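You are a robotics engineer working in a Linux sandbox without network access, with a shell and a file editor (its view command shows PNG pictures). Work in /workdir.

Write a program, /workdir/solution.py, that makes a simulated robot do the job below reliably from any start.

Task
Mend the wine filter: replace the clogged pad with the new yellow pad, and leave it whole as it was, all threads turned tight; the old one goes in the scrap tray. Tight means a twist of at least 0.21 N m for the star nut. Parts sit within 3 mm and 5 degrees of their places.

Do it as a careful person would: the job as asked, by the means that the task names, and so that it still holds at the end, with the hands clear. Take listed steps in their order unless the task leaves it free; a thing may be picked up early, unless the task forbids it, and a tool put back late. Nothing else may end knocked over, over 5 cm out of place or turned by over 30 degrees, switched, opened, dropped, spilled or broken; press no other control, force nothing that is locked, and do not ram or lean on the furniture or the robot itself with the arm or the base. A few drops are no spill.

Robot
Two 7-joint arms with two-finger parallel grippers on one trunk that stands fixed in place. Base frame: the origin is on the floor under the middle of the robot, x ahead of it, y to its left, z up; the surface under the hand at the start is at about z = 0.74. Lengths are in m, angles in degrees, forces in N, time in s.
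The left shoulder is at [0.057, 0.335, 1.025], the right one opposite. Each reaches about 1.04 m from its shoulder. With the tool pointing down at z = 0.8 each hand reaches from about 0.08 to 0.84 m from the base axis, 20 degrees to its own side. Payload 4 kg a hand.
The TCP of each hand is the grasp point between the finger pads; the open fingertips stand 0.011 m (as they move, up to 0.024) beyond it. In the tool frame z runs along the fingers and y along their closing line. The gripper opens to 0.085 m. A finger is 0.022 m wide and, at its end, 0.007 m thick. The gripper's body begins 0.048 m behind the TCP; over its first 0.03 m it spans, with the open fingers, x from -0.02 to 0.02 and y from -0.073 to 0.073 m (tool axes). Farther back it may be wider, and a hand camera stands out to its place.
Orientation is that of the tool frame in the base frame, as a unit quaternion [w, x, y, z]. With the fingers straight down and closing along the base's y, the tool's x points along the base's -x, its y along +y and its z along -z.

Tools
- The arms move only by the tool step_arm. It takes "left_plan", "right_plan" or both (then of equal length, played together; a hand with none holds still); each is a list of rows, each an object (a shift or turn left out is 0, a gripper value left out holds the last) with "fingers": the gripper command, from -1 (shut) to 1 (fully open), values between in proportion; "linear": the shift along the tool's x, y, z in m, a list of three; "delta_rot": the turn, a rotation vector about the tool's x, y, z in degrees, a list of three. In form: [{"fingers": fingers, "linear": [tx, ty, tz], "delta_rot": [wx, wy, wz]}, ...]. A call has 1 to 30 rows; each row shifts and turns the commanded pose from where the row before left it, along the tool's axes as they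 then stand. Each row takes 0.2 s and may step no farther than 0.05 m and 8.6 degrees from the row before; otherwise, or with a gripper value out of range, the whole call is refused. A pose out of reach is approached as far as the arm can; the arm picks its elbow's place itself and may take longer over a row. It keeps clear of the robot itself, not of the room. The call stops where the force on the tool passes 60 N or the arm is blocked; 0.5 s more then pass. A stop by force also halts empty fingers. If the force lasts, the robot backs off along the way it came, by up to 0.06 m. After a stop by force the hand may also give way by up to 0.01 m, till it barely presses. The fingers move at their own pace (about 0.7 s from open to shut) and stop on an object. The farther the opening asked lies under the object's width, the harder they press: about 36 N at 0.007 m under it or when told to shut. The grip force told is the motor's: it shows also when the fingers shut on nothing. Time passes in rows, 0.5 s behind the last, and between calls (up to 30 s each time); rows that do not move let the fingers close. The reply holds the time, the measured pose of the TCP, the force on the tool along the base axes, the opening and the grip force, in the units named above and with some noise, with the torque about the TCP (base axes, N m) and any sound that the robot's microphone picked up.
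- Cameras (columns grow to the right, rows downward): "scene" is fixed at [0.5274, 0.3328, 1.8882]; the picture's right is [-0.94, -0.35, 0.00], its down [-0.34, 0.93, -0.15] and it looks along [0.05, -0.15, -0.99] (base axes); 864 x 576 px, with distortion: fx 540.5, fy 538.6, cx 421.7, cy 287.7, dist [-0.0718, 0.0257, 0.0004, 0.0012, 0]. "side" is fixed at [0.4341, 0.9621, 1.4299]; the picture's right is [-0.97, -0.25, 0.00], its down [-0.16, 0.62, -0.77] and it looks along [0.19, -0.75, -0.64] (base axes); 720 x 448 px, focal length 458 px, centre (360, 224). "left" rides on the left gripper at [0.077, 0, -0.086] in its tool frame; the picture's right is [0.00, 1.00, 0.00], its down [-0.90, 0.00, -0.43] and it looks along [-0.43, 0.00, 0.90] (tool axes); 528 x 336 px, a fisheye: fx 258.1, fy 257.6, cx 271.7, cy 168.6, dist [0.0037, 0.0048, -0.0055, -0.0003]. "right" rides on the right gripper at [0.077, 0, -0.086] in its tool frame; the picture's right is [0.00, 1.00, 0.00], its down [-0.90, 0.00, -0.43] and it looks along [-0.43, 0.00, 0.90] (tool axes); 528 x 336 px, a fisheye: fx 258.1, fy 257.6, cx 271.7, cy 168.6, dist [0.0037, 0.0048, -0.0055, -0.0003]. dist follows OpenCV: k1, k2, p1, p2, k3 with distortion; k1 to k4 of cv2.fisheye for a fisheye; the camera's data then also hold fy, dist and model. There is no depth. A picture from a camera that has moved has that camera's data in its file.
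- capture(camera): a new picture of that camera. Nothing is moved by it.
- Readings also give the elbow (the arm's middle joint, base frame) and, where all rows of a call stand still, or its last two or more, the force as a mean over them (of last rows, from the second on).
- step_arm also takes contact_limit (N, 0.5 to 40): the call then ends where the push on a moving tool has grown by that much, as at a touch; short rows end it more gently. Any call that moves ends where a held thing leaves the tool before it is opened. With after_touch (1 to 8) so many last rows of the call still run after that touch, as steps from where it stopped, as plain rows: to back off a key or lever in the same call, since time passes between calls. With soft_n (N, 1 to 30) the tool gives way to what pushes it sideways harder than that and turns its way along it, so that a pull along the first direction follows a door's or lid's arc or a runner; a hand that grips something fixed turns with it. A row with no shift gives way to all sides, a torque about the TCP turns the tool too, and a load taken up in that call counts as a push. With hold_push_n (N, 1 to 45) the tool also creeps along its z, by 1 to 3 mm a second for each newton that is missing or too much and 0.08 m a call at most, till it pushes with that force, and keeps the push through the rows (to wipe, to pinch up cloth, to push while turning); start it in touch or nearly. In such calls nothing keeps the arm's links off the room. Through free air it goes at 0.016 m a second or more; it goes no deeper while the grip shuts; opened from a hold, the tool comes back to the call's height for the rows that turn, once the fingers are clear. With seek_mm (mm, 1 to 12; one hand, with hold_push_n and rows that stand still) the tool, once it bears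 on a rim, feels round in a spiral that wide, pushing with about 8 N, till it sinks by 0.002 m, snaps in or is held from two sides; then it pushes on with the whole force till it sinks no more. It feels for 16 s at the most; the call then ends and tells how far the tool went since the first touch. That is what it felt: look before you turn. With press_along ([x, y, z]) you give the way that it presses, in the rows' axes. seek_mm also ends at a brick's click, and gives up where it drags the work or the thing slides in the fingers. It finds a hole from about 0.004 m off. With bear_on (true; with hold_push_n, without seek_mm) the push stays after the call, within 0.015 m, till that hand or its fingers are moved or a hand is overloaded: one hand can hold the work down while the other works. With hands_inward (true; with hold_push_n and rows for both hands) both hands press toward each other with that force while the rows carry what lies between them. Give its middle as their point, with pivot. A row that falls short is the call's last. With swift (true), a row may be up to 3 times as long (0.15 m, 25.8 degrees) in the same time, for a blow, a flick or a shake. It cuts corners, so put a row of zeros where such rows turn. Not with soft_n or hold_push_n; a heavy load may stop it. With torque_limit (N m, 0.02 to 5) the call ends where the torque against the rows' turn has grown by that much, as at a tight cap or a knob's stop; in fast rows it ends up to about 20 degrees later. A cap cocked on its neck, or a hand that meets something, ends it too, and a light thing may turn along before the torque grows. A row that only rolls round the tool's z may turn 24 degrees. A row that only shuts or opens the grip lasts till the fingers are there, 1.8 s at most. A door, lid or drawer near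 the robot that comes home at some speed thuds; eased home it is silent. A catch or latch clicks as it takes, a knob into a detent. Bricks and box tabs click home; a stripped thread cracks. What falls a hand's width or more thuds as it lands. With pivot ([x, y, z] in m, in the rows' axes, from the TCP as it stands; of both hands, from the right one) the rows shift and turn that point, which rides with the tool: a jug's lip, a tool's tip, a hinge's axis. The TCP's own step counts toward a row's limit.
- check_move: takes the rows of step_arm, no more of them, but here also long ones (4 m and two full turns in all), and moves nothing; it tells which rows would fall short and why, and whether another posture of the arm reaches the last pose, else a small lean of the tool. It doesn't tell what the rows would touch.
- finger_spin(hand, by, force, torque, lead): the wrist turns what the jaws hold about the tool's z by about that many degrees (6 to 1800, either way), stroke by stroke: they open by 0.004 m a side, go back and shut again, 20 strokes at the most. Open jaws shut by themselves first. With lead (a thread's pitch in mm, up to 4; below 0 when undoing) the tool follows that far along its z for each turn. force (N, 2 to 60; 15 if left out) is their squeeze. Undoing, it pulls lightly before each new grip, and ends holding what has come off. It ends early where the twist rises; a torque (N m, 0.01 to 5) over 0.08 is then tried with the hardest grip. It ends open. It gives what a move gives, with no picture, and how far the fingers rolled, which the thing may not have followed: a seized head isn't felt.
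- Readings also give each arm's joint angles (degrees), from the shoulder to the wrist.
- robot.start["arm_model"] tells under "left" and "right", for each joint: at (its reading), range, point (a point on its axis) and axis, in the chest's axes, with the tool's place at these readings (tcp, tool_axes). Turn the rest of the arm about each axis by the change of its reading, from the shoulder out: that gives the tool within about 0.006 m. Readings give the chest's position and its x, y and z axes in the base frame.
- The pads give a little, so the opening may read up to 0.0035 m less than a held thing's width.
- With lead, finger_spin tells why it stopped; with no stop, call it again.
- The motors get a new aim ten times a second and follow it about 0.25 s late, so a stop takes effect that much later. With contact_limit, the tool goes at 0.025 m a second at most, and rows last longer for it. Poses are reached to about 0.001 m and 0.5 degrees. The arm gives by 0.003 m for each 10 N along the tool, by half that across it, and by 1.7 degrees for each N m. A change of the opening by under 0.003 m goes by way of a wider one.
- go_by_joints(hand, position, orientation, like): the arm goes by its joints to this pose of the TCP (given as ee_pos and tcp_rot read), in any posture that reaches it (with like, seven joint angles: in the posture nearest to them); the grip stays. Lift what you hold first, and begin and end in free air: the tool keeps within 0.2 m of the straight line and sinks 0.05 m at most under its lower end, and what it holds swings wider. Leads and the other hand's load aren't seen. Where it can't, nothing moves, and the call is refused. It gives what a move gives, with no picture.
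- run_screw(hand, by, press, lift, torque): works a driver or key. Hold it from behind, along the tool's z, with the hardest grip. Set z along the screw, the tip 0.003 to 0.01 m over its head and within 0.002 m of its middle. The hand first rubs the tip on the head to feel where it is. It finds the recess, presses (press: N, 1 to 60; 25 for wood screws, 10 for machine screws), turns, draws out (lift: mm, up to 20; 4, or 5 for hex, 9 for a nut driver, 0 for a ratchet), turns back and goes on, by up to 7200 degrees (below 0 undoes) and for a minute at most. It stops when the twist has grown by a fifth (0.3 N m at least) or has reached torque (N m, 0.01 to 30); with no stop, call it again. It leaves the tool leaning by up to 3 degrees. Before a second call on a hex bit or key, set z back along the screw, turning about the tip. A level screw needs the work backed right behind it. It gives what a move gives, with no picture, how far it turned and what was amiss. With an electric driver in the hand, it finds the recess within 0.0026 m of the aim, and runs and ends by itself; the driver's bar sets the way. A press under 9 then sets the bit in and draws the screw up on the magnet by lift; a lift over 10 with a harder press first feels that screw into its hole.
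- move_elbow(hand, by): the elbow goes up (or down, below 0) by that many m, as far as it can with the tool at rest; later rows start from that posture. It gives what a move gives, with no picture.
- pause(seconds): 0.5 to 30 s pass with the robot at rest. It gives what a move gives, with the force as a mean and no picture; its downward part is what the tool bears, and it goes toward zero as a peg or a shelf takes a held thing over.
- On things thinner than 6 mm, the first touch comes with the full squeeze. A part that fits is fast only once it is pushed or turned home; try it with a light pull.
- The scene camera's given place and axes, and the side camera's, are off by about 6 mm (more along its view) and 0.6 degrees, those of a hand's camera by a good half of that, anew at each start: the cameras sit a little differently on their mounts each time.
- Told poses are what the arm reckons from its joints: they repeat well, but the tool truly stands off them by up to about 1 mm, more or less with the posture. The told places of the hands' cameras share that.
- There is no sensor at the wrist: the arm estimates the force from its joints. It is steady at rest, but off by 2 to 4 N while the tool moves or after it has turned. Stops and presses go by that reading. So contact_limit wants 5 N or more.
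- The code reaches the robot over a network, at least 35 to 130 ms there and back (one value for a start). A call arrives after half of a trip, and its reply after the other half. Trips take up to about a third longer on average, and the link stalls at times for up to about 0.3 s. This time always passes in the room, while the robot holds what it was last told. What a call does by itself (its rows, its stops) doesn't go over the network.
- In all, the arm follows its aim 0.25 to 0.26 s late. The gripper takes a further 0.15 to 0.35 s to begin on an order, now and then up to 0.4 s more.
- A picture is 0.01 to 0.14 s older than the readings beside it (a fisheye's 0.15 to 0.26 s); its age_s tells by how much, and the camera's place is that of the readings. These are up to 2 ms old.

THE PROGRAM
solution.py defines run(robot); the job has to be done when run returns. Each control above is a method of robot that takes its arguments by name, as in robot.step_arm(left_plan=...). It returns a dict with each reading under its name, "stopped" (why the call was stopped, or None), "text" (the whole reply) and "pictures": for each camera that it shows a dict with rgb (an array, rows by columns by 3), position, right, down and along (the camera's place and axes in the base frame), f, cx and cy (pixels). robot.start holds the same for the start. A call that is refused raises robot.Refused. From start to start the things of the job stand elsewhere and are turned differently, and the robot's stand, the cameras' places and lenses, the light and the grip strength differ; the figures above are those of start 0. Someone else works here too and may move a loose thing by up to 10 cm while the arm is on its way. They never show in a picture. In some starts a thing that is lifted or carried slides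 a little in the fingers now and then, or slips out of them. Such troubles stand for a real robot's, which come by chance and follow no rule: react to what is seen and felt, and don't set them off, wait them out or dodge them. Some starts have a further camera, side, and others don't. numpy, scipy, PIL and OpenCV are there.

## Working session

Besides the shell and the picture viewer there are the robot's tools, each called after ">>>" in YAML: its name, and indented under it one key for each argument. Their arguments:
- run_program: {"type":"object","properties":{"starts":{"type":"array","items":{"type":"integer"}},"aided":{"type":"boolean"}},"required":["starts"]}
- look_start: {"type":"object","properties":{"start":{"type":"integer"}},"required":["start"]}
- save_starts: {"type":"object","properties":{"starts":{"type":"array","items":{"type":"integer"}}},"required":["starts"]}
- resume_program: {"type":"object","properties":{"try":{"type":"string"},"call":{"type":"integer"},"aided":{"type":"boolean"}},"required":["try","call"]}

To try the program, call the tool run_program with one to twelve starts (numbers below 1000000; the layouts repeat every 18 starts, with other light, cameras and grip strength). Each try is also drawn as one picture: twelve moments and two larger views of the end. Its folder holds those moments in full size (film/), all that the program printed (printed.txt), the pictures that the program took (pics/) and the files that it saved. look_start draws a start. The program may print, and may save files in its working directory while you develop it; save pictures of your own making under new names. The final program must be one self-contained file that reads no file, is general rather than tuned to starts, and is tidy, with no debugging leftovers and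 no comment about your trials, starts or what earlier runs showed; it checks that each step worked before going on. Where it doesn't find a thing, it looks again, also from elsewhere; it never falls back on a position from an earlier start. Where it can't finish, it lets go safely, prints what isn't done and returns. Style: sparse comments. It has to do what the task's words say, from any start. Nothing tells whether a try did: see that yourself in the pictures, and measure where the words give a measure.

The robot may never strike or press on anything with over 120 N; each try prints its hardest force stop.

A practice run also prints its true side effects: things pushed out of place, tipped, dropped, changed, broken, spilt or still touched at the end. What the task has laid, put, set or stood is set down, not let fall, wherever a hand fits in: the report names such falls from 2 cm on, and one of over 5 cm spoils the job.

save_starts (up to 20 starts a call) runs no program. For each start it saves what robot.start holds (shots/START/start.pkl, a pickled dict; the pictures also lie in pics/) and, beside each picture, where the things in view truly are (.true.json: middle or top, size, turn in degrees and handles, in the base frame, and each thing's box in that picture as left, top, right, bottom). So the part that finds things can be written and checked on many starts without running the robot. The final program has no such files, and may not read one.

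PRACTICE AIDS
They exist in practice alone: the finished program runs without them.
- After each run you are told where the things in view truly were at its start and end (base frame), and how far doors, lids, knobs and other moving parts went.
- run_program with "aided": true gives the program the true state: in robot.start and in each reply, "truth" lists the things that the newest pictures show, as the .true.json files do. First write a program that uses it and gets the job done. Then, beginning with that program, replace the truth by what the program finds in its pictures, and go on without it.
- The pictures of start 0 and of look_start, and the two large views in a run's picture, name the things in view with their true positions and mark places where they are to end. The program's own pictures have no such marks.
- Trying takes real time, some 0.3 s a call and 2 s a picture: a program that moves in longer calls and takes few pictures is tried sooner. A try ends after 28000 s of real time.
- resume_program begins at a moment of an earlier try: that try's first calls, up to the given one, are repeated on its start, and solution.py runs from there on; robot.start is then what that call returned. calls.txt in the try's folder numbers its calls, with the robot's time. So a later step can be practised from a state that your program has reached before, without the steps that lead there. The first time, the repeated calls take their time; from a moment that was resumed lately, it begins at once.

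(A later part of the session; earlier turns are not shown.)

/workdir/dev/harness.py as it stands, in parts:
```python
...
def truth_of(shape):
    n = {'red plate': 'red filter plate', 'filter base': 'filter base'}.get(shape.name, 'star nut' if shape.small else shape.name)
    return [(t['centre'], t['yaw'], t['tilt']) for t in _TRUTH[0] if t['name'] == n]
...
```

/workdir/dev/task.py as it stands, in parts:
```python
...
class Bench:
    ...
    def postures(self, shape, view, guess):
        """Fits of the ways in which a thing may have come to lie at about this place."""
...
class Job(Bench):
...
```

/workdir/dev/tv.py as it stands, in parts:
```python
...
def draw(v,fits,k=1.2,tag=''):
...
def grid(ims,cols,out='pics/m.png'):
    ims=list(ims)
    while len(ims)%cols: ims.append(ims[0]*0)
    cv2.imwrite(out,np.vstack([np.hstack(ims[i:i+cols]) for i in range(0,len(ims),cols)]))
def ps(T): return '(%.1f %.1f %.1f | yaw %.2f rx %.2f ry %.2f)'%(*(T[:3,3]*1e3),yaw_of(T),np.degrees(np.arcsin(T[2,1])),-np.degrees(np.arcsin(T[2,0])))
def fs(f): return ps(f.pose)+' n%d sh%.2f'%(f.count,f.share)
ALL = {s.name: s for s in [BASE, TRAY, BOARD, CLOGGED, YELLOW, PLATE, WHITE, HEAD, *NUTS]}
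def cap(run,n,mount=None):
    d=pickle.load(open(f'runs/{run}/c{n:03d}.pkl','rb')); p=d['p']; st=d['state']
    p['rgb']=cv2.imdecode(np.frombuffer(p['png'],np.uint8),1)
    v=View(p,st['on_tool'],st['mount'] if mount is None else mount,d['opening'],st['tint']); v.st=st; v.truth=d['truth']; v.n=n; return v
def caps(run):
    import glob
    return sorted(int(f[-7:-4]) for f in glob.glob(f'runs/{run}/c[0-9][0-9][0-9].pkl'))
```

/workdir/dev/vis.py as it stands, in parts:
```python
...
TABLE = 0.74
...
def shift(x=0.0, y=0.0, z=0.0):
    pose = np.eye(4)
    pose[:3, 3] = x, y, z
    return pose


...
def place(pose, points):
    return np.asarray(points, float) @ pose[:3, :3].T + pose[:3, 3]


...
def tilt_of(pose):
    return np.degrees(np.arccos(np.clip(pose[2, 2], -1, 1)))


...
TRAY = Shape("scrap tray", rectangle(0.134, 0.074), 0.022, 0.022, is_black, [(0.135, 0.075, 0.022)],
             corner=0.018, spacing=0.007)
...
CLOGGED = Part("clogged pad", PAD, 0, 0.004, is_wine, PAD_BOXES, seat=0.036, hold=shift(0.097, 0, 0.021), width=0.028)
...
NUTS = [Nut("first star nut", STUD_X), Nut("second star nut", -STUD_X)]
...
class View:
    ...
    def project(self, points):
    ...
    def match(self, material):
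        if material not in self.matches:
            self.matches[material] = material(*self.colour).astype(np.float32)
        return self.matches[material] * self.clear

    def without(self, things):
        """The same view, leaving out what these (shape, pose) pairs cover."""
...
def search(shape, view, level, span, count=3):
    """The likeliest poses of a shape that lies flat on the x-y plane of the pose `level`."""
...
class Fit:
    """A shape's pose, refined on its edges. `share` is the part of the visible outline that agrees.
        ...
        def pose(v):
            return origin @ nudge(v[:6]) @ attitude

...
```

```bash
cd /workdir && grep -n "STAGE 6" -A200 runs/021_start20/log.txt | grep -v "rest<\|capture" | cut -c1-200 | head -110; grep -n "scrap" runs/021_start20/log.txt | head -4
```

```text
211:STAGE 6 put the clogged pad in the scrap tray at call 178
212-  #179 move<travel<pick t357/623 (494.2 231.8 882.1|124.82 t0.2) j1 51 j7 80 F[-1.6 -1.4  0. ] T-0.11 w55.6/0  
215-    spot clogged pad (535.0 171.4 776.0|124.97 t0.0) n92 sh1.00 exp (535.6 172.3 776.0|124.85 t0.0) [([0.537, 0.174, 0.778], -54.0, 0)]
216-  #182 move<travel<take t360/627 (479.2 250.6 826.5|124.82 t0.1) j1 47 j7 87 F[-1.  -0.9  0.5] T0.01 w42.3/0  
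217-  #183 move<settle<take t360/627 (479.1 250.5 826.6|124.82 t0.1) j1 47 j7 87 F[-0.5 -0.5  1.3] T0.00 w42.3/0  
218-  #184 move<lower<take t362/629 (479.0 250.8 796.6|124.82 t0.2) j1 45 j7 90 F[-1.  -0.2  0.1] T0.10 w42.3/0  
219-  #185 grip<take<pick t364/631 (479.3 251.1 796.8|124.87 t0.1) j1 45 j7 90 F[ 0.2  1.3 -0.9] T0.08 w28.1/42  
220-  #186 move<take<pick t366/633 (478.8 250.9 852.9|124.82 t0.1) j1 48 j7 85 F[ 0.5  0.9 -1.4] T-0.11 w28.1/42  
223-    refit clogged pad [-1.66 -0.1   0.57 -0.19 -0.37  0.07] n58 sh1.00  (534.6 170.2 832.2|124.89 t0.5) [([0.536, 0.173, 0.834], -55.0, 0)]
224-  #189 move<travel<locate t369/639 (518.1 112.4 978.6|179.66 t0.4) j1 63 j7 11 F[ 0.   1.  -1.2] T-0.16 w28.1/42  
227-    refit clogged pad [-1.7  -0.34  0.64  0.49 -0.38  0.31] n58 sh1.00  (615.7 112.4 958.7|-179.58 t1.0) [([0.617, 0.114, 0.96], 1.0, 0)]
228-    spot scrap tray False exp (568.6 -157.5 740.0|110.43 t0.0) [([0.572, -0.156, 0.751], -69.0, 0)]
229-  #192 move<travel<sightings t373/645 (530.2 -122.0 989.4|-179.89 t0.2) j1 59 j7 -27 F[-1.   0.5 -0.7] T-0.05 w28.1/42  
232-    refit clogged pad [-1.7  -0.1   0.53  0.21 -0.43  0.06] n58 sh1.00  (628.2 -121.6 968.6|-179.83 t0.8) [([0.629, -0.12, 0.97], 1.0, 0)]
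233-    spot scrap tray False exp False [([0.572, -0.156, 0.751], -69.0, 0)]
234-  #195 move<travel<sightings t376/649 (534.6 -117.1 990.1|170.13 t0.2) j1 58 j7 -16 F[-0.2  0.  -0.8] T-0.21 w28.1/43  
237-    refit clogged pad [-1.71  0.01  0.51  0.09 -0.44  0.  ] n56 sh0.97  (631.3 -134.3 969.4|169.79 t0.8) [([0.633, -0.133, 0.97], -10.0, 0)]
238-    spot scrap tray False exp False [([0.572, -0.156, 0.751], -69.0, 0)]
239-  #198 move<travel<sightings t380/655 (430.0 -100.8 989.4|169.90 t0.1) j1 79 j7 -8 F[-0.9  0.1 -1.7] T-0.15 w28.1/42  
242-    refit clogged pad [-1.73  0.17  0.48 -0.14 -0.44 -0.12] n56 sh0.97  (526.2 -118.2 968.9|169.82 t0.6) [([0.528, -0.116, 0.97], -10.0, 0)]
243-    spot scrap tray False exp False [([0.572, -0.156, 0.751], -69.0, 0)]
244-  #201 move<travel<sightings t384/661 (450.4 49.3 989.6|90.16 t0.2) j1 70 j7 81 F[-0.3 -0.1 -0.7] T0.04 w28.1/41  
247-    refit clogged pad [-1.71  0.15  0.55 -0.15 -0.37 -0.07] n56 sh0.97  (449.2 -49.3 969.3|89.67 t0.4) [([0.452, -0.048, 0.97], -90.0, 0)]
248-    spot scrap tray False exp False [([0.572, -0.156, 0.751], -69.0, 0)]
249-  #204 move<travel<sightings t389/671 (579.6 150.2 989.3|179.77 t0.4) j1 51 j7 14 F[ 0.1  1.3 -0.8] T0.10 w28.1/42  
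252-    refit clogged pad [-1.7   0.21  0.47 -0.07 -0.39 -0.06] n58 sh1.00  (677.3 149.3 968.8|179.72 t0.7) [([0.678, 0.152, 0.97], 0.0, 0)]
253-    spot scrap tray (567.0 -158.4 740.0|110.34 t0.0) n87 sh1.00 exp False [([0.572, -0.156, 0.751], -69.0, 0)]
254-  #207 move<travel<locate t392/677 (516.4 111.8 979.5|179.77 t0.3) j1 64 j7 12 F[ 0.1  0.3 -1.3] T-0.18 w28.1/42  
257-    refit clogged pad [-1.75 -0.01  0.57  0.45 -0.38  0.1 ] n58 sh1.00  (614.4 111.6 958.9|179.94 t0.9) [([0.615, 0.113, 0.96], 0.0, 0)]
258-    spot scrap tray False exp (567.0 -158.4 740.0|110.34 t0.0) [([0.572, -0.156, 0.751], -69.0, 0)]
259-  #210 move<travel<sightings t396/684 (528.5 -123.5 989.7|179.77 t0.1) j1 59 j7 -26 F[ 0.3  1.3 -1.1] T-0.11 w28.1/42  
262-    refit clogged pad [-1.73  0.19  0.58  0.22 -0.35 -0.07] n54 sh0.93  (626.6 -123.5 969.6|179.78 t0.7) [([0.628, -0.122, 0.971], 0.0, 0)]
263-    spot scrap tray False exp False [([0.572, -0.156, 0.751], -69.0, 0)]
264-  #213 move<travel<sightings t398/690 (534.5 -116.8 989.9|169.79 t0.3) j1 58 j7 -16 F[-1.7 -0.7 -0.7] T-0.11 w28.1/42  
267-    refit clogged pad [-1.77  0.14  0.45  0.31 -0.5  -0.04] n55 sh0.95  (630.6 -134.4 968.9|169.84 t1.0) [([0.632, -0.133, 0.97], -10.0, 0)]
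268-    spot scrap tray False exp False [([0.572, -0.156, 0.751], -69.0, 0)]
269-  #216 move<travel<sightings t402/697 (428.9 -100.4 989.8|169.90 t0.0) j1 79 j7 -8 F[-0.2  0.8 -0.5] T-0.03 w28.1/42  
272-    refit clogged pad [-1.71  0.25  0.42  0.04 -0.41 -0.13] n57 sh0.98  (525.2 -117.9 969.7|169.76 t0.6) [([0.526, -0.116, 0.971], -10.0, 0)]
273-    spot scrap tray False exp False [([0.572, -0.156, 0.751], -69.0, 0)]
274-  #219 move<travel<sightings t406/704 (449.4 50.2 990.5|89.84 t0.4) j1 72 j7 83 F[-0.5 -0.1 -0.6] T0.06 w28.1/42  
277-    refit clogged pad [-1.71  0.23  0.54 -0.02 -0.36 -0.08] n55 sh0.95  (448.5 -48.5 970.3|89.91 t0.2) [([0.451, -0.047, 0.971], -90.0, 0)]
278-    spot scrap tray False exp False [([0.572, -0.156, 0.751], -69.0, 0)]
279-  #222 move<travel<sightings t410/713 (579.3 150.2 989.3|179.66 t0.4) j1 51 j7 15 F[-0.2  0.7 -0.9] T-0.08 w28.1/42  
282-    refit clogged pad [-1.73  0.26  0.41  0.15 -0.44 -0.09] n58 sh1.00  (676.9 148.7 969.5|179.48 t0.9) [([0.678, 0.151, 0.971], 0.0, 0)]
283-    spot scrap tray (566.9 -158.7 740.0|110.34 t0.0) n88 sh1.00 exp False [([0.572, -0.156, 0.751], -69.0, 0)]
284-  #225 move<travel<locate t413/718 (515.8 112.1 980.1|179.77 t0.0) j1 64 j7 13 F[ 0.   1.3 -0.1] T0.06 w28.1/42  
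287-    refit clogged pad [-1.74  0.04  0.5   0.64 -0.43  0.1 ] n58 sh1.00  (613.6 110.9 959.5|179.84 t1.1) [([0.615, 0.113, 0.961], 0.0, 0)]
288-    spot scrap tray False exp (566.9 -158.7 740.0|110.34 t0.0) [([0.572, -0.156, 0.751], -69.0, 0)]
289-  #228 move<travel<sightings t416/724 (528.9 -123.1 990.1|179.77 t0.1) j1 60 j7 -26 F[-1.6  1.2 -0.9] T-0.08 w28.1/42  
292-    refit clogged pad [-1.74  0.27  0.49  0.26 -0.42 -0.1 ] n56 sh0.97  (626.2 -124.0 970.2|179.70 t0.7) [([0.627, -0.123, 0.971], 0.0, 0)]
293-    spot scrap tray False exp False [([0.572, -0.156, 0.751], -69.0, 0)]
294-  #231 move<travel<sightings t419/731 (534.6 -116.5 990.3|169.56 t0.2) j1 58 j7 -16 F[-1.3  1.3 -1.9] T-0.16 w28.1/41  
297-    refit clogged pad [-1.74  0.24  0.4   0.32 -0.48 -0.07] n55 sh0.95  (630.8 -134.3 969.3|169.71 t0.9) [([0.632, -0.133, 0.97], -10.0, 0)]
298-    spot scrap tray False exp False [([0.572, -0.156, 0.751], -69.0, 0)]
299-  #234 move<travel<sightings t422/736 (428.2 -99.8 990.0|169.67 t0.3) j1 80 j7 -7 F[ 0.1  0.9 -1.2] T-0.29 w28.1/42  
302-    refit clogged pad [-1.69  0.35  0.38  0.06 -0.43 -0.18] n57 sh0.98  (524.9 -117.9 969.5|169.58 t0.8) [([0.526, -0.116, 0.971], -10.0, 0)]
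303-    spot scrap tray False exp False [([0.572, -0.156, 0.751], -69.0, 0)]
304-  #237 move<travel<sightings t427/745 (448.2 49.8 990.1|89.84 t0.2) j1 73 j7 84 F[-2.1 -0.7 -1.1] T0.02 w28.1/42  
307-    refit clogged pad [-1.72  0.23  0.43  0.17 -0.45 -0.04] n55 sh0.95  (447.9 -48.7 969.9|89.92 t0.5) [([0.45, -0.047, 0.971], -90.0, 0)]
308-    spot scrap tray False exp False [([0.572, -0.156, 0.751], -69.0, 0)]
309-  #240 move<travel<sightings t431/754 (579.7 149.4 989.5|179.54 t0.3) j1 52 j7 15 F[-1.3  0.8 -1. ] T0.05 w28.1/42  
312-    refit clogged pad [-1.75  0.31  0.32  0.2  -0.51 -0.08] n58 sh1.00  (677.6 148.9 969.7|179.50 t0.6) [([0.678, 0.151, 0.971], 0.0, 0)]
313-    spot scrap tray (566.9 -158.2 740.0|110.38 t0.0) n86 sh0.98 exp False [([0.572, -0.156, 0.751], -69.0, 0)]
314-  #243 move<travel<locate t434/760 (515.2 112.1 980.5|179.77 t0.2) j1 65 j7 14 F[ 0.5  1.4 -1.2] T-0.19 w28.1/41  
317-    refit clogged pad [-1.8   0.19  0.44  0.55 -0.46 -0.01] n58 sh1.00  (613.6 111.1 959.5|179.70 t1.0) [([0.615, 0.113, 0.961], 0.0, 0)]
318-    spot scrap tray False exp (566.9 -158.2 740.0|110.38 t0.0) [([0.572, -0.156, 0.751], -69.0, 0)]
319-  #246 move<travel<sightings t438/767 (528.0 -122.8 989.6|179.66 t0.2) j1 60 j7 -25 F[ 1.   1.2 -2.3] T-0.06 w28.1/42  
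322-    refit clogged pad [-1.77  0.29  0.41  0.44 -0.48 -0.11] n55 sh0.95  (625.9 -123.5 969.6|179.62 t0.9) [([0.627, -0.122, 0.971], 0.0, 0)]
323-    spot scrap tray False exp False [([0.572, -0.156, 0.751], -69.0, 0)]
324-  #249 move<travel<sightings t440/773 (534.1 -116.8 989.9|170.13 t0.2) j1 59 j7 -16 F[-1.8  0.6 -1.4] T-0.09 w28.1/42  
327-    refit clogged pad [-1.76  0.23  0.31  0.56 -0.58 -0.07] n54 sh0.93  (630.0 -133.9 968.8|170.08 t1.2) [([0.631, -0.132, 0.97], -10.0, 0)]
328-    spot scrap tray False exp False [([0.572, -0.156, 0.751], -69.0, 0)]
329-  #252 move<travel<sightings t443/778 (429.1 -99.9 991.0|169.67 t0.1) j1 80 j7 -6 F[ 1.3 -0.1 -0.6] T0.07 w28.1/42  
332-    refit clogged pad [-1.74  0.31  0.24  0.28 -0.53 -0.14] n58 sh1.00  (524.8 -118.0 969.6|169.56 t0.9) [([0.526, -0.116, 0.971], -10.0, 0)]
333-    spot scrap tray False exp False [([0.572, -0.156, 0.751], -69.0, 0)]
334-  #255 move<travel<sightings t448/786 (449.2 49.2 990.6|89.84 t0.3) j1 74 j7 85 F[-1.8 -0.4 -1.2] T0.10 w28.1/42  
337-    refit clogged pad [-1.72  0.31  0.35  0.15 -0.44 -0.1 ] n56 sh0.97  (448.1 -48.8 969.5|89.89 t0.8) [([0.451, -0.047, 0.97], -90.0, 0)]
338-    spot scrap tray False exp False [([0.572, -0.156, 0.751], -69.0, 0)]
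339-  #258 move<travel<sightings t452/796 (579.5 149.8 989.9|179.77 t0.4) j1 52 j7 16 F[-0.7  0.7  0.3] T-0.01 w28.1/42  
342-    refit clogged pad [-1.38  0.45 -7.07  0.37 -4.99 -0.17] n59 sh1.00  (676.5 148.7 961.7|179.54 t5.4) [([0.678, 0.151, 0.963], 0.0, 5)]
343-    spot scrap tray (566.8 -158.6 740.0|110.37 t0.0) n88 sh1.00 exp False [([0.572, -0.156, 0.751], -69.0, 0)]
344-  #261 move<travel<locate t455/802 (515.1 111.4 980.6|179.77 t0.2) j1 65 j7 15 F[ 0.  -0.4 -1.7] T-0.29 w28.1/42  
347-    refit clogged pad [-1.37  0.41 -7.    0.47 -4.99 -0.08] n59 sh1.00  (613.0 110.1 952.4|179.72 t5.3) [([0.614, 0.112, 0.954], 0.0, 5)]
348-    spot scrap tray False exp (566.8 -158.6 740.0|110.37 t0.0) [([0.572, -0.156, 0.751], -69.0, 0)]
349-  #264 move<travel<sightings t458/810 (527.2 -123.3 990.6|179.77 t0.3) j1 60 j7 -26 F[ 0.9  2.3 -1.8] T-0.26 w28.1/42  
352-    refit clogged pad [-1.32  0.5  -6.98  0.36 -4.92 -0.21] n59 sh1.00  (625.1 -124.1 962.3|179.64 t5.1) [([0.627, -0.122, 0.963], 0.0, 5)]
353-    spot scrap tray False exp False [([0.572, -0.156, 0.751], -69.0, 0)]
354-  #267 move<travel<sightings t461/816 (533.9 -116.7 990.2|169.79 t0.3) j1 59 j7 -15 F[ 0.5  0.1 -1.1] T-0.22 w28.1/42  
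357-    refit clogged pad [-1.31  0.48 -7.1   0.35 -5.05 -0.2 ] n58 sh0.98  (629.8 -135.0 962.4|169.66 t5.1) [([0.631, -0.133, 0.964], -10.0, 4)]
358-    spot scrap tray False exp False [([0.572, -0.156, 0.751], -69.0, 0)]
359-  #270 move<travel<sightings t464/823 (428.8 -99.5 990.5|169.90 t0.1) j1 80 j7 -5 F[-0.4 -0.1 -1.6] T-0.14 w28.1/42  
362-    refit clogged pad [-1.32  0.53 -7.14  0.1  -4.97 -0.23] n58 sh0.98  (524.1 -118.1 961.7|169.62 t5.3) [([0.526, -0.116, 0.963], -10.0, 5)]
363-    spot scrap tray False exp False [([0.572, -0.156, 0.751], -69.0, 0)]
364-  #273 move<travel<sightings t468/830 (448.7 50.1 990.7|89.84 t0.2) j1 75 j7 87 F[ 0.   0.5 -0.6] T0.00 w28.1/42  
367-    refit clogged pad [-1.3   0.42 -7.11  0.22 -4.96 -0.16] n58 sh0.98  (447.8 -48.3 962.5|89.91 t5.0) [([0.45, -0.047, 0.964], -90.0, 5)]
368-    spot scrap tray False exp False [([0.572, -0.156, 0.751], -69.0, 0)]
369-  #276 move<travel<sightings t473/838 (579.3 149.7 989.9|179.66 t0.3) j1 52 j7 17 F[-0.1  1.7 -1.5] T-0.05 w28.1/42  
372-    refit clogged pad [-1.37  0.49 -7.16  0.25 -5.02 -0.2 ] n59 sh1.00  (676.3 148.4 961.9|179.45 t5.4) [([0.677, 0.15, 0.963], 0.0, 5)]
373-    spot scrap tray (566.9 -158.5 740.0|110.36 t0.0) n86 sh0.98 exp False [([0.572, -0.156, 0.751], -69.0, 0)]
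374-  #279 move<travel<locate t476/845 (515.3 111.5 980.0|179.66 t0.3) j1 65 j7 16 F[ 0.5  2.  -0.6] T-0.05 w28.1/42  
377-    refit clogged pad [-1.38  0.37 -7.05  0.57 -5.01 -0.07] n59 sh1.00  (613.2 110.3 951.8|179.54 t5.4) [([0.614, 0.112, 0.953], 0.0, 5)]
378-    spot scrap tray False exp (566.9 -158.5 740.0|110.36 t0.0) [([0.572, -0.156, 0.751], -69.0, 0)]
379-  #282 move<travel<sightings t479/851 (528.3 -122.5 990.1|179.66 t0.3) j1 60 j7 -26 F[ 0.5  1.7 -0.4] T-0.21 w28.1/42  
382-    refit clogged pad [-1.34  0.56 -7.18  0.19 -5.   -0.28] n59 sh1.00  (625.5 -123.9 962.8|179.38 t5.3) [([0.627, -0.122, 0.964], 0.0, 5)]
383-    spot scrap tray False exp False [([0.572, -0.156, 0.751], -69.0, 0)]
384-  #285 move<travel<sightings t482/855 (534.5 -116.6 991.0|169.79 t0.3) j1 59 j7 -15 F[-0.1  0.8 -0.2] T-0.21 w28.1/42  
387-    refit clogged pad [-1.35  0.51 -7.18  0.3  -5.09 -0.23] n58 sh0.98  (630.0 -134.5 962.5|169.62 t5.4) [([0.632, -0.133, 0.964], -10.0, 5)]
388-    spot scrap tray False exp False [([0.572, -0.156, 0.751], -69.0, 0)]
389-  #288 move<travel<sightings t485/860 (427.9 -100.0 990.3|169.79 t0.4) j1 80 j7 -5 F[-0.1  1.5 -0.7] T-0.13 w28.1/42  
392-    refit clogged pad [-1.35  0.54 -7.24  0.11 -5.05 -0.25] n58 sh0.98  (524.0 -117.9 962.0|169.59 t5.4) [([0.526, -0.116, 0.963], -10.0, 5)]
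21:    spot scrap tray (567.4 -153.9 740.0|110.45 t0.0) n96 sh1.00 exp False [([0.572, -0.156, 0.751], -69.0, 0)]
27:    spot scrap tray (568.6 -157.5 740.0|110.43 t0.0) n71 sh0.95 exp (567.4 -153.9 740.0|110.45 t0.0) [([0.572, -0.156, 0.751], -69.0, 0)]
211:STAGE 6 put the clogged pad in the scrap tray at call 178
228:    spot scrap tray False exp (568.6 -157.5 740.0|110.43 t0.0) [([0.572, -0.156, 0.751], -69.0, 0)]
```

```bash
cd /workdir && tail -32 runs/021_start20/log.txt | cut -c1-220; cat > dev/t18.py <<'E'
import sys; sys.path.insert(0,'dev')
from tv import *
ims=[]
v=cap('021_start20',191); st=v.st; v=v.without([(CLOGGED,v.tool@st['in_hand'])]); f=Fit(TRAY,v,st['where']['scrap tray']); print(fs(f),f.good,f.visible); ims.append(draw(v,[(TRAY,f)],1.25))
ims.append(cv2.resize(cv2.cvtColor((v.match(is_black)*255).astype(np.uint8),cv2.COLOR_GRAY2BGR),None,fx=1.25,fy=1.25))
v=cap('021_start4',448); N=NUTS[1]; f=Fit(N,v,v.st['where'][N.name]); print(fs(f),f.good); ims.append(draw(v,[(N,f)],1.25))
ims.append(cv2.resize(cv2.cvtColor((v.match(is_knob)*255).astype(np.uint8),cv2.COLOR_GRAY2BGR),None,fx=1.25,fy=1.25))
grid(ims,2)
E
python3 dev/t18.py
```

```text
    refit clogged pad [-1.31  0.42 -7.14  0.2  -4.98 -0.17] n58 sh0.98  (447.6 -47.6 962.3|89.52 t5.0) [([0.45, -0.046, 0.964], -90.0, 5)]
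    spot scrap tray False exp False [([0.572, -0.156, 0.751], -69.0, 0)]
  #294 move<travel<sightings t494/877 (579.5 149.6 990.4|179.54 t0.1) j1 52 j7 17 F[-0.8  0.1 -0.5] T-0.02 w28.1/42  
  #295 rest<look<sightings<survey t495/878 (579.1 149.6 990.4|179.54 t0.1) j1 52 j7 18 F[ 0.   0.8 -0.2] T0.01 w28.1/42  
  #296 capture
    refit clogged pad [-1.31  0.39 -7.19  0.45 -5.01 -0.12] n59 sh1.00  (676.5 148.2 962.4|179.40 t5.2) [([0.678, 0.15, 0.964], 0.0, 5)]
    spot scrap tray (566.9 -158.7 740.0|110.38 t0.0) n87 sh0.99 exp False [([0.572, -0.156, 0.751], -69.0, 0)]
Traceback (most recent call last):
  File "solution.py", line 1467, in run
    try: job.carry_out(step)
         ~~~~~~~~~~~~~^^^^^^
  File "solution.py", line 1379, in carry_out
    return step()
  File "solution.py", line 1192, in scrap_clogged_pad
    self.put_aside(CLOGGED, goal)
    ~~~~~~~~~~~~~~^^^^^^^^^^^^^^^
  File "solution.py", line 1051, in put_aside
    self.set_down(goal())
                  ~~~~^^
  File "solution.py", line 1187, in goal
    tray = self.facing(self.locate(TRAY, self.beside_tray), CLOGGED.hold)
                       ~~~~~~~~~~~^^^^^^^^^^^^^^^^^^^^^^^^
  File "solution.py", line 845, in locate
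    raise Trouble(f"the {shape.name} cannot be made out")
<run_path>.Trouble: the scrap tray cannot be made out

  #297 move<lower<withdraw t503/890 (579.0 149.5 843.3|179.89 t0.2) j1 54 j7 24 F[-0.2  0.  -0.2] T-0.06 w28.1/42  
  #298 move<lower<withdraw t505/895 (579.0 149.9 804.2|180.00 t0.3) j1 54 j7 26 F[0.3 1.6 0.3] T0.06 w28.1/42 stopped in row 10 (left hand): the force on the tool changed by as much as was asked; the commanded pose now l
  #299 move<lower<withdraw t506/897 (579.2 149.7 804.3|179.77 t0.3) j1 54 j7 26 F[0.8 2.2 1.3] T-0.08 w28.1/42 stopped in row 3 (left hand): the force on the tool changed by as much as was asked; the commanded pose now l
  #300 grip<withdraw t508/898 (579.5 154.2 804.5|179.89 t0.4) j1 53 j7 26 F[-0.6  6.8  1.4] T-0.23 w40.8/0  
  #301 move<withdraw t509/900 (579.4 149.9 939.7|179.89 t0.1) j1 54 j7 20 F[ 0.2 -0.5 -0.4] T-0.26 w41.7/0  
  #302 move<travel<withdraw t511/902 (449.0 310.6 1079.8|179.89 t0.2) j1 59 j7 38 F[0.1 0.  1.4] T-0.16 w41.7/0  
(567.1 -157.9 740.0 | yaw 110.41 rx 0.00 ry -0.00) n39 sh0.64 False 0.6354166666666666
(505.9 40.1 740.0 | yaw 120.25 rx 0.00 ry 0.00) n44 sh0.76 True
```

View /workdir/pics/m.png

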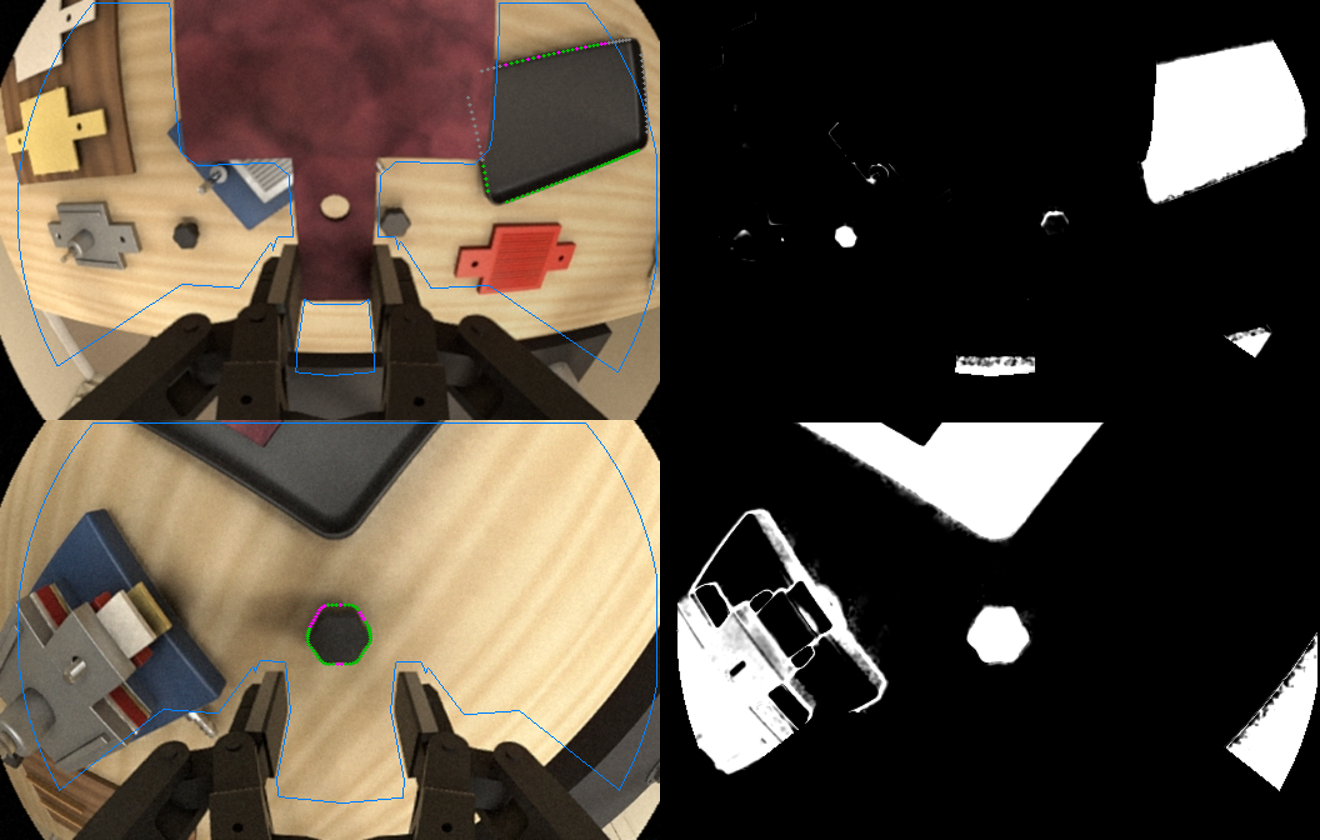

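```bash
cd /workdir && grep -h "has slipped" runs/*/printed.txt | sort | uniq -c; sed -n 620,680p runs/021_start4/log.txt | grep -v "rest<\|settle" | cut -c1-200; cat > dev/t18.py <<'E'
import sys; sys.path.insert(0,'dev')
from tv import *
ims=[]; N=NUTS[1]
for n in [c for c in caps('021_start4') if c>=448][:18]:
    v=cap('021_start4',n); t=[t for t in v.truth if t['name']=='star nut' and t['centre'][0]<0.6]
    if not t: continue
    t=t[0]; p=v.project(np.array([t['centre']]))[0]
    im=cv2.getRectSubPix(v.rgb[:,:,::-1].astype(np.uint8),(80,80),tuple(map(float,p))); im=(255*(im/255)**0.6).astype(np.uint8); im=cv2.resize(im,None,fx=3,fy=3,interpolation=cv2.INTER_CUBIC)
    cv2.putText(im,'%d t%d'%(n,t['tilt']),(3,15),0,0.5,(255,0,0),2); ims.append(im)
grid(ims,6)
E
python3 dev/t18.py
```

```text
      1 Starting the step again: the clogged pad has slipped.
      4 Starting the step again: the white pad has slipped.
      1 The clogged pad has slipped out of the fingers.
      3 The filter head has slipped out of the fingers.
      1 The first star nut has slipped out of the fingers.
      2 The second star nut has slipped out of the fingers.
      1 The white pad has slipped out of the fingers.
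  #509 move<travel<locate t842/1340 (464.7 44.8 830.3|110.77 t1.6) j1 15 j7 7 F[1.1 1.1 0.3] T-0.05 w45.6/0  
  #511 capture
    spot second star nut (466.1 47.5 766.0|-128.46 t180.0) n55 sh1.00 exp (465.3 44.9 740.0|-9.16 t0.0) [([0.693, 0.217, 0.821], 175.0, 0), ([0.465, 0.049, 0.753], 171.0, 180)]
  #512 move<travel<take t850/1347 (448.3 24.1 785.9|-127.14 t46.7) j1 70 j7 -140 F[0.3 3.1 1.3] T-0.30 w45.6/0  
  #516 move<lower<take t854/1350 (461.4 41.0 765.5|-127.90 t45.1) j1 66 j7 -139 F[-2.7 -1.8  1. ] T-0.04 w45.6/0  
  #517 grip<take<turn_over t856/1352 (461.1 40.6 765.8|-127.96 t45.1) j1 66 j7 -139 F[-1.  -1.8  2. ] T0.09 w28.9/36  
  #518 move<take<turn_over t857/1353 (460.3 40.9 790.9|-127.96 t45.1) j1 66 j7 -138 F[-1.   0.2 -0.2] T-0.03 w28.9/36  
  #520 capture
    refit second star nut [  -6.39    0.1    26.26 -165.53    0.46  -69.82] n24 sh0.86  (465.8 46.7 792.3|-128.37 t179.5) [([0.693, 0.217, 0.821], 175.0, 0), ([0.465, 0.048, 0.778], 171.0, 180)]
  #521 move<travel<set_down t863/1361 (478.2 62.0 792.7|-83.09 t44.1) j1 -23 j7 -67 F[ 1.5 -2.1  0.5] T-0.13 w28.9/36  
  #523 capture
    refit second star nut [ -5.51   0.29  22.04 161.89  -0.49  77.29] n24 sh0.71  (479.5 60.0 782.1|93.61 t85.0) [([0.693, 0.217, 0.821], 175.0, 0), ([0.479, 0.049, 0.784], -173.0, 91)]
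  #524 move<set_down<turn_over t865/1366 (477.7 64.5 779.3|-82.53 t38.8) j1 -17 j7 -70 F[-0.1 -3.4  0. ] T0.00 w28.9/36  
  #525 move<lower<set_down t867/1368 (477.8 64.0 767.6|-82.50 t38.9) j1 -17 j7 -69 F[ 0.  -0.8 -0.4] T0.01 w28.9/36 stopped in row 4 (left hand): the force on the tool changed by as much as was asked;
  #526 move<lower<set_down t868/1369 (477.8 63.9 767.7|-82.50 t38.9) j1 -17 j7 -69 F[0.  2.3 2.5] T0.01 w28.9/35 stopped in row 2 (left hand): the force on the tool changed by as much as was asked; th
  #527 grip<release<set_down t869/1371 (477.7 64.0 767.6|-82.50 t38.9) j1 -17 j7 -69 F[1.1 1.4 2.3] T-0.08 w41.6/0  
  #528 slide<release<set_down t870/1372 (473.8 92.8 802.4|-82.46 t38.9) j1 -21 j7 -69 F[-0.1  0.3  0.9] T0.13 w41.6/0  
  #529 move<travel<locate t877/1377 (479.7 49.3 832.1|96.65 t0.2) j1 7 j7 16 F[-0.2  2.6  0.9] T0.14 w41.6/0  
  #531 capture
    spot second star nut (472.0 27.4 754.5|-174.79 t90.0) n43 sh0.69 exp (478.3 62.6 754.5|96.54 t90.0) [([0.693, 0.217, 0.821], 175.0, 0), ([0.469, 0.053, 0.754], -175.0, 90)]
  #532 move<travel<locate t880/1382 (470.0 39.8 831.6|125.49 t0.2) j1 11 j7 -10 F[0.1 2.7 2.1] T0.14 w41.6/0  
  #534 capture
    spot second star nut (540.0 -18.5 744.0|52.35 t0.0) n40 sh0.69 exp (472.0 27.4 754.5|-174.79 t90.0) [([0.693, 0.217, 0.821], 175.0, 0), ([0.469, 0.053, 0.754], -175.0, 90)]
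  #535 move<travel<locate t884/1386 (539.8 -18.6 834.4|112.59 t0.2) j1 16 j7 7 F[ 0.3 -0.2  1.7] T0.11 w41.6/0  
  #537 capture
    spot second star nut (549.2 -32.3 758.5|-149.90 t90.0) n42 sh0.68 exp (540.0 -18.5 744.0|52.35 t0.0) [([0.693, 0.217, 0.821], 175.0, 0), ([0.469, 0.053, 0.754], -175.0, 90)]
  #538 move<travel<locate t887/1391 (542.7 -21.4 836.5|90.40 t0.0) j1 15 j7 28 F[-0.5  0.7  1.4] T0.15 w41.6/0  
  #540 capture
    spot second star nut (528.3 -21.6 758.5|92.83 t90.0) n48 sh0.73 exp (549.2 -32.3 758.5|-149.90 t90.0) [([0.693, 0.217, 0.821], 175.0, 0), ([0.469, 0.053, 0.754], -175.0, 90)]
  #541 move<travel<locate t890/1395 (541.4 -20.7 835.7|93.24 t0.0) j1 15 j7 25 F[ 0.3  2.  -0.1] T0.13 w41.6/0  
  #543 capture
    spot second star nut (539.6 -20.4 770.0|-140.66 t180.0) n43 sh0.78 exp (528.3 -21.6 758.5|92.83 t90.0) [([0.693, 0.217, 0.821], 175.0, 0), ([0.469, 0.053, 0.754], -175.0, 90)]
  #544 move<travel<take t894/1400 (539.3 -20.2 800.8|99.66 t0.2) j1 16 j7 18 F[-1.1  2.1 -0.1] T0.13 w42.9/0  
  #546 move<lower<take t896/1403 (539.8 -20.3 784.5|99.66 t0.1) j1 16 j7 17 F[0.6 0.7 1.9] T0.00 w42.9/0 stopped in row 6 (left hand): the force on the tool changed by as much as was asked; the comman
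  #547 move<lower<take t898/1404 (540.5 -20.0 784.2|99.66 t0.3) j1 16 j7 17 F[-0.9  1.5  2.4] T0.04 w42.9/0 stopped in row 3 (left hand): the force on the tool changed by as much as was asked; the com
  #548 move<take<turn_over t898/1405 (539.9 -19.9 800.5|99.66 t0.1) j1 16 j7 18 F[ 0.2 -1.  -0.9] T0.04 w42.9/0  
Traceback (most recent call last):
  File "solution.py", line 1467, in run
    try: job.carry_out(step)
         ~~~~~~~~~~~~~^^^^^^
  File "solution.py", line 1379, in carry_out
    return step()
  File "solution.py", line 1369, in <lambda>
    ("screw on the second nut", lambda: self.screw_on(NUTS[1])),
                                        ~~~~~~~~~~~~~^^^^^^^^^
  File "solution.py", line 1281, in screw_on
    base = self.start_thread(nut)
  File "solution.py", line 1261, in start_thread
    base = self.bring(nut, self.over_filter)
```

View /workdir/pics/m.png

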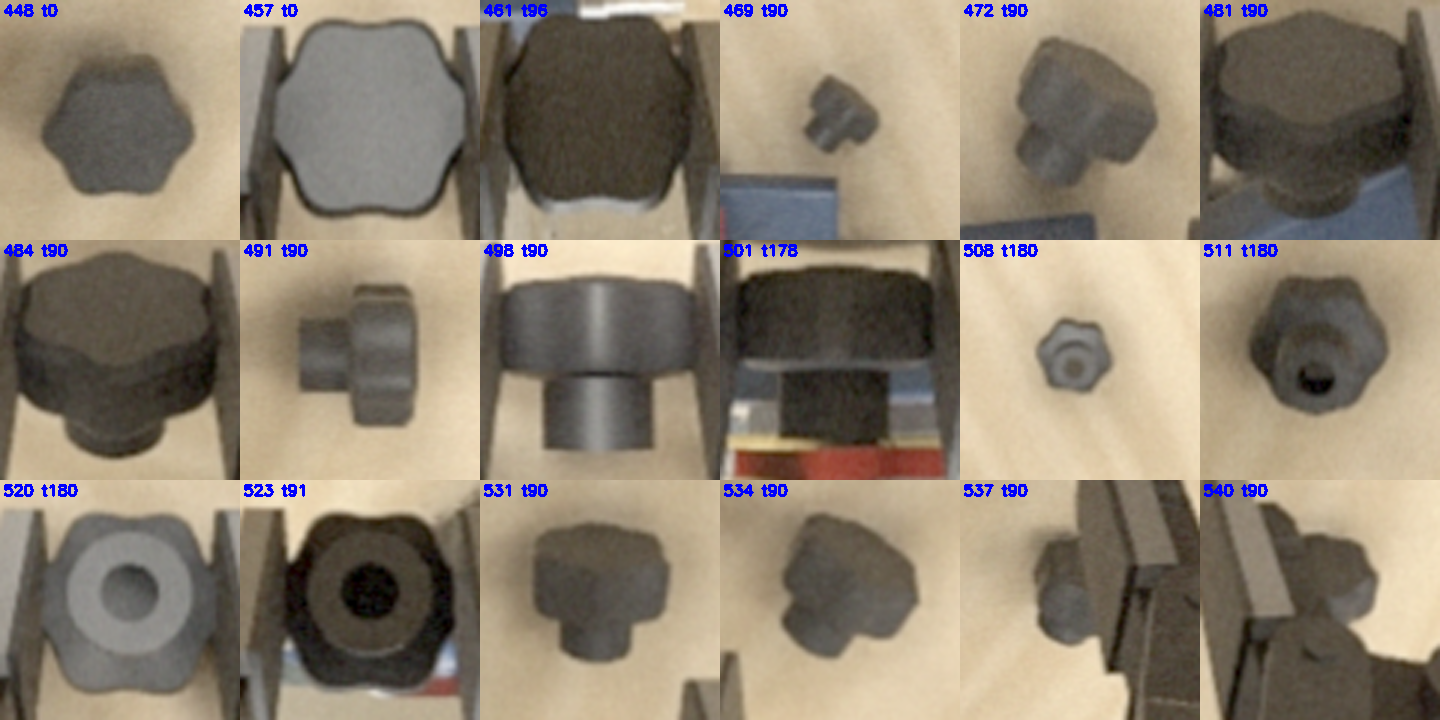

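```bash
cd /workdir && grep -l "star nut has slipped" runs/*/printed.txt; cat > dev/t18.py <<'E'
import sys; sys.path.insert(0,'dev')
from tv import *
ims=[]; N=NUTS[1]
for n in (448,469,472,491,511,531,534):
    v=cap('021_start4',n); t=[t for t in v.truth if t['name']=='star nut' and t['centre'][0]<0.6][0]
    p=v.project(np.array([t['centre']]))[0]; c=tuple(map(float,p))
    row=[]
    im=cv2.getRectSubPix(v.rgb[:,:,::-1].astype(np.uint8),(80,80),c); row.append(im)
    for a in (v.match(is_knob),v.colour[0]*2+0.5,v.colour[1]*1+0.3,1+v.colour[2]/2.5):
        row.append(cv2.cvtColor((cv2.getRectSubPix(a.astype(np.float32),(80,80),c).clip(0,1)*255).astype(np.uint8),cv2.COLOR_GRAY2BGR))
    ims.append(cv2.resize(np.vstack(row),None,fx=2.4,fy=2.4,interpolation=cv2.INTER_CUBIC))
    x,y=p.astype(int)
    if n in(448,531,534):
        for k in range(3): print(n,v.colour[k][y-30:y+30:3,x])
grid(ims,7)
E
python3 dev/t18.py
```

```text
runs/010_start0/printed.txt
runs/010_start5/printed.txt
runs/011_start7/printed.txt
448 [ 0.03  0.03  0.03  0.01  0.04 -0.   -0.06 -0.1  -0.1  -0.08 -0.09 -0.09 -0.12 -0.12 -0.13 -0.09 -0.06 -0.09 -0.02 -0.01]
448 [-0.04 -0.04 -0.02 -0.03 -0.06  0.04  0.13  0.18  0.18  0.18  0.22  0.19  0.2   0.19  0.16  0.19  0.21  0.17  0.05 -0.  ]
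448 [-0.57 -0.7  -0.88 -1.02 -1.3  -1.52 -1.52 -1.32 -1.32 -1.3  -1.28 -1.36 -1.32 -1.33 -1.38 -1.39 -1.39 -1.36 -1.03 -0.26]
531 [ 0.01 -0.    0.04  0.06  0.02  0.04  0.04 -0.   -0.03 -0.   -0.02 -0.01 -0.04 -0.08 -0.08 -0.09 -0.08 -0.03  0.01  0.02]
531 [-0.01 -0.01 -0.05 -0.05 -0.03 -0.02 -0.04  0.03  0.09  0.15  0.17  0.16  0.12  0.11  0.15  0.2   0.19  0.04 -0.03 -0.04]
531 [-0.43 -0.47 -1.17 -1.55 -1.46 -1.4  -1.4  -1.44 -1.58 -1.55 -1.51 -1.58 -1.56 -1.5  -1.42 -1.32 -1.32 -0.98 -0.23 -0.19]
534 [ 0.03  0.02  0.03  0.04  0.02  0.   -0.   -0.03 -0.04 -0.01 -0.04 -0.09 -0.07 -0.05 -0.04 -0.07 -0.04 -0.    0.02  0.03]
534 [-0.03 -0.03 -0.11 -0.   -0.01  0.03  0.09  0.08  0.13  0.12  0.1   0.1   0.1   0.14  0.13  0.16  0.03 -0.02 -0.03 -0.04]
534 [-0.56 -0.86 -1.49 -1.5  -1.42 -1.45 -1.54 -1.63 -1.69 -1.74 -1.68 -1.58 -1.54 -1.52 -1.49 -1.34 -1.26 -0.46 -0.25 -0.24]
```

View /workdir/pics/m.png

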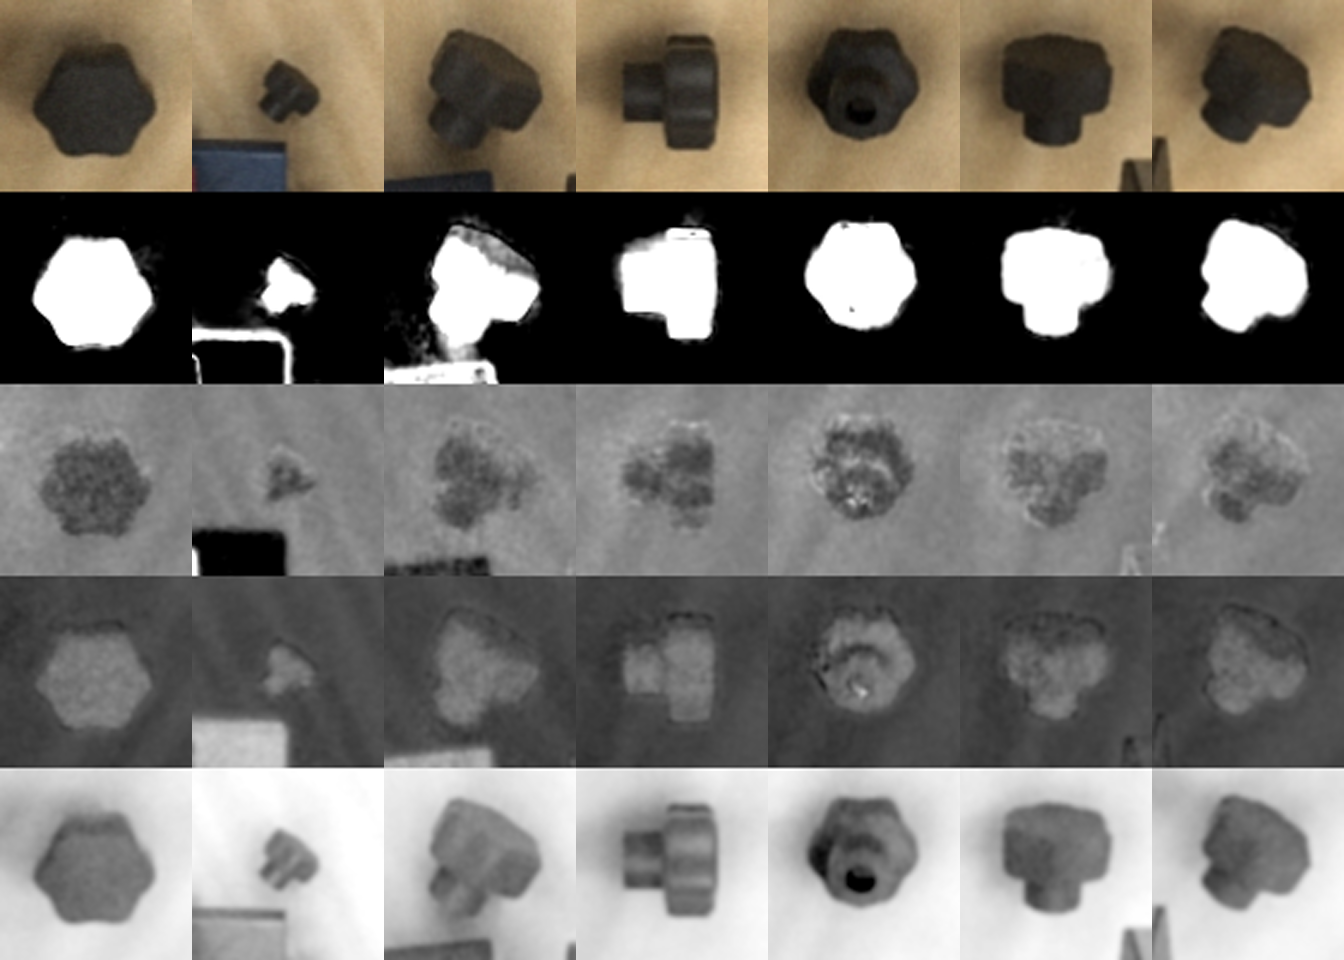

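```bash
cd /workdir && cat > dev/t19.py <<'E'
from tv import *
exec(open('dev/task.py').read())
def job(v):
    st=v.st; j=Job.__new__(Job); j.mount=st['mount']; j.where={ALL[k]:p for k,p in st['where'].items()}; j.stack={ALL[k] for k in st['stack']}
    j.held=ALL.get(st['held']); j.lost=ALL.get(st['lost']); j.in_hand=st['in_hand']; return j
if __name__=='__main__':
  N=NUTS[1]
  for n in (531,534):
    v=cap('021_start4',n); j=job(v); near=j.where[N]
    height = v.pose[2, 3] - TABLE; centre = place(v.pose, [0, 0, 0.9 * height])
    for g in search(N,v,shift(*centre[:2],TABLE),0.1+height,count=6):
        F=sorted(j.postures(N,v,g),key=lambda f:-f.share)
        print(n,ps(g),[(place(f.pose,[0,0,.013])*1e3,round(tilt_of(f.pose)),round(f.share,2),f.count) for f in F[:3]])
E
python3 dev/t19.py
```

```text
531 (471.4 45.2 740.0 | yaw 30.00 rx 0.00 ry -0.00) [(array([470.32,  48.2 , 753.  ]), 180, np.float64(0.62), 34), (array([469.38,  46.69, 753.  ]), 180, np.float64(0.61), 34), (array([472.15,  47.72, 754.5 ]), 90, np.float64(0.6), 37)]
531 (470.4 39.2 740.0 | yaw 30.00 rx 0.00 ry -0.00) [(array([470.83,  40.33, 754.5 ]), 90, np.float64(0.69), 43), (array([472.55,  40.2 , 754.5 ]), 90, np.float64(0.5), 31), (array([470.86,  40.65, 754.5 ]), 90, np.float64(0.43), 28)]
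531 (465.4 46.2 740.0 | yaw 30.00 rx 0.00 ry -0.00) [(array([467.46,  47.86, 754.5 ]), 90, np.float64(0.52), 33), (array([466.87,  45.79, 754.5 ]), 90, np.float64(0.49), 31), (array([467.61,  45.44, 754.5 ]), 90, np.float64(0.47), 29)]
531 (538.4 -17.8 740.0 | yaw 0.00 rx 0.00 ry -0.00) [(array([540.1 , -17.85, 757.  ]), 180, np.float64(0.64), 37), (array([538.24, -17.92, 758.5 ]), 90, np.float64(0.62), 40), (array([538.67, -17.43, 758.5 ]), 90, np.float64(0.6), 38)]
531 (649.4 -29.8 740.0 | yaw 0.00 rx 0.00 ry -0.00) [(array([650.1 , -30.82, 758.5 ]), 90, np.float64(0.68), 30), (array([648.23, -29.44, 758.5 ]), 90, np.float64(0.67), 31), (array([651.2 , -29.25, 758.5 ]), 90, np.float64(0.64), 28)]
531 (477.4 47.2 740.0 | yaw 0.00 rx 0.00 ry -0.00) [(array([474.95,  48.13, 754.5 ]), 90, np.float64(0.48), 30), (array([477.1 ,  49.81, 754.5 ]), 90, np.float64(0.42), 27), (array([476.09,  50.17, 754.5 ]), 90, np.float64(0.38), 23)]
534 (473.4 45.1 740.0 | yaw 30.00 rx 0.00 ry -0.00) [(array([472.39,  44.41, 754.5 ]), 90, np.float64(0.53), 33), (array([472.56,  46.97, 754.5 ]), 90, np.float64(0.52), 32), (array([469.5 ,  47.07, 753.  ]), 180, np.float64(0.49), 25)]
534 (472.4 39.1 740.0 | yaw 30.00 rx 0.00 ry -0.00) [(array([471.14,  39.94, 754.5 ]), 90, np.float64(0.68), 42), (array([472.48,  40.8 , 753.  ]), 0, np.float64(0.43), 25), (array([472.33,  40.43, 754.5 ]), 90, np.float64(0.42), 28)]
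534 (467.4 47.1 740.0 | yaw 30.00 rx 0.00 ry -0.00) [(array([468.21,  48.7 , 754.5 ]), 90, np.float64(0.69), 43), (array([468.98,  49.16, 753.  ]), 0, np.float64(0.62), 36), (array([468.11,  49.64, 753.  ]), 180, np.float64(0.53), 29)]
534 (479.4 46.1 740.0 | yaw 0.00 rx 0.00 ry -0.00) [(array([478.93,  46.55, 754.5 ]), 90, np.float64(0.35), 22), (array([480.11,  46.05, 754.5 ]), 90, np.float64(0.35), 22), (array([478.5 ,  45.51, 754.5 ]), 90, np.float64(0.34), 21)]
534 (539.4 -17.9 740.0 | yaw 30.00 rx 0.00 ry -0.00) [(array([540.03, -18.46, 757.  ]), 0, np.float64(0.72), 42), (array([538.62, -17.98, 758.5 ]), 90, np.float64(0.66), 43), (array([540.83, -17.7 , 757.  ]), 0, np.float64(0.6), 35)]
534 (599.4 74.1 740.0 | yaw 0.00 rx 0.00 ry -0.00) [(array([599.84,  74.04, 810.5 ]), 90, np.float64(0.33), 21), (array([600.59,  73.04, 810.5 ]), 90, np.float64(0.33), 20), (array([597.87,  72.17, 810.5 ]), 90, np.float64(0.32), 18)]
```

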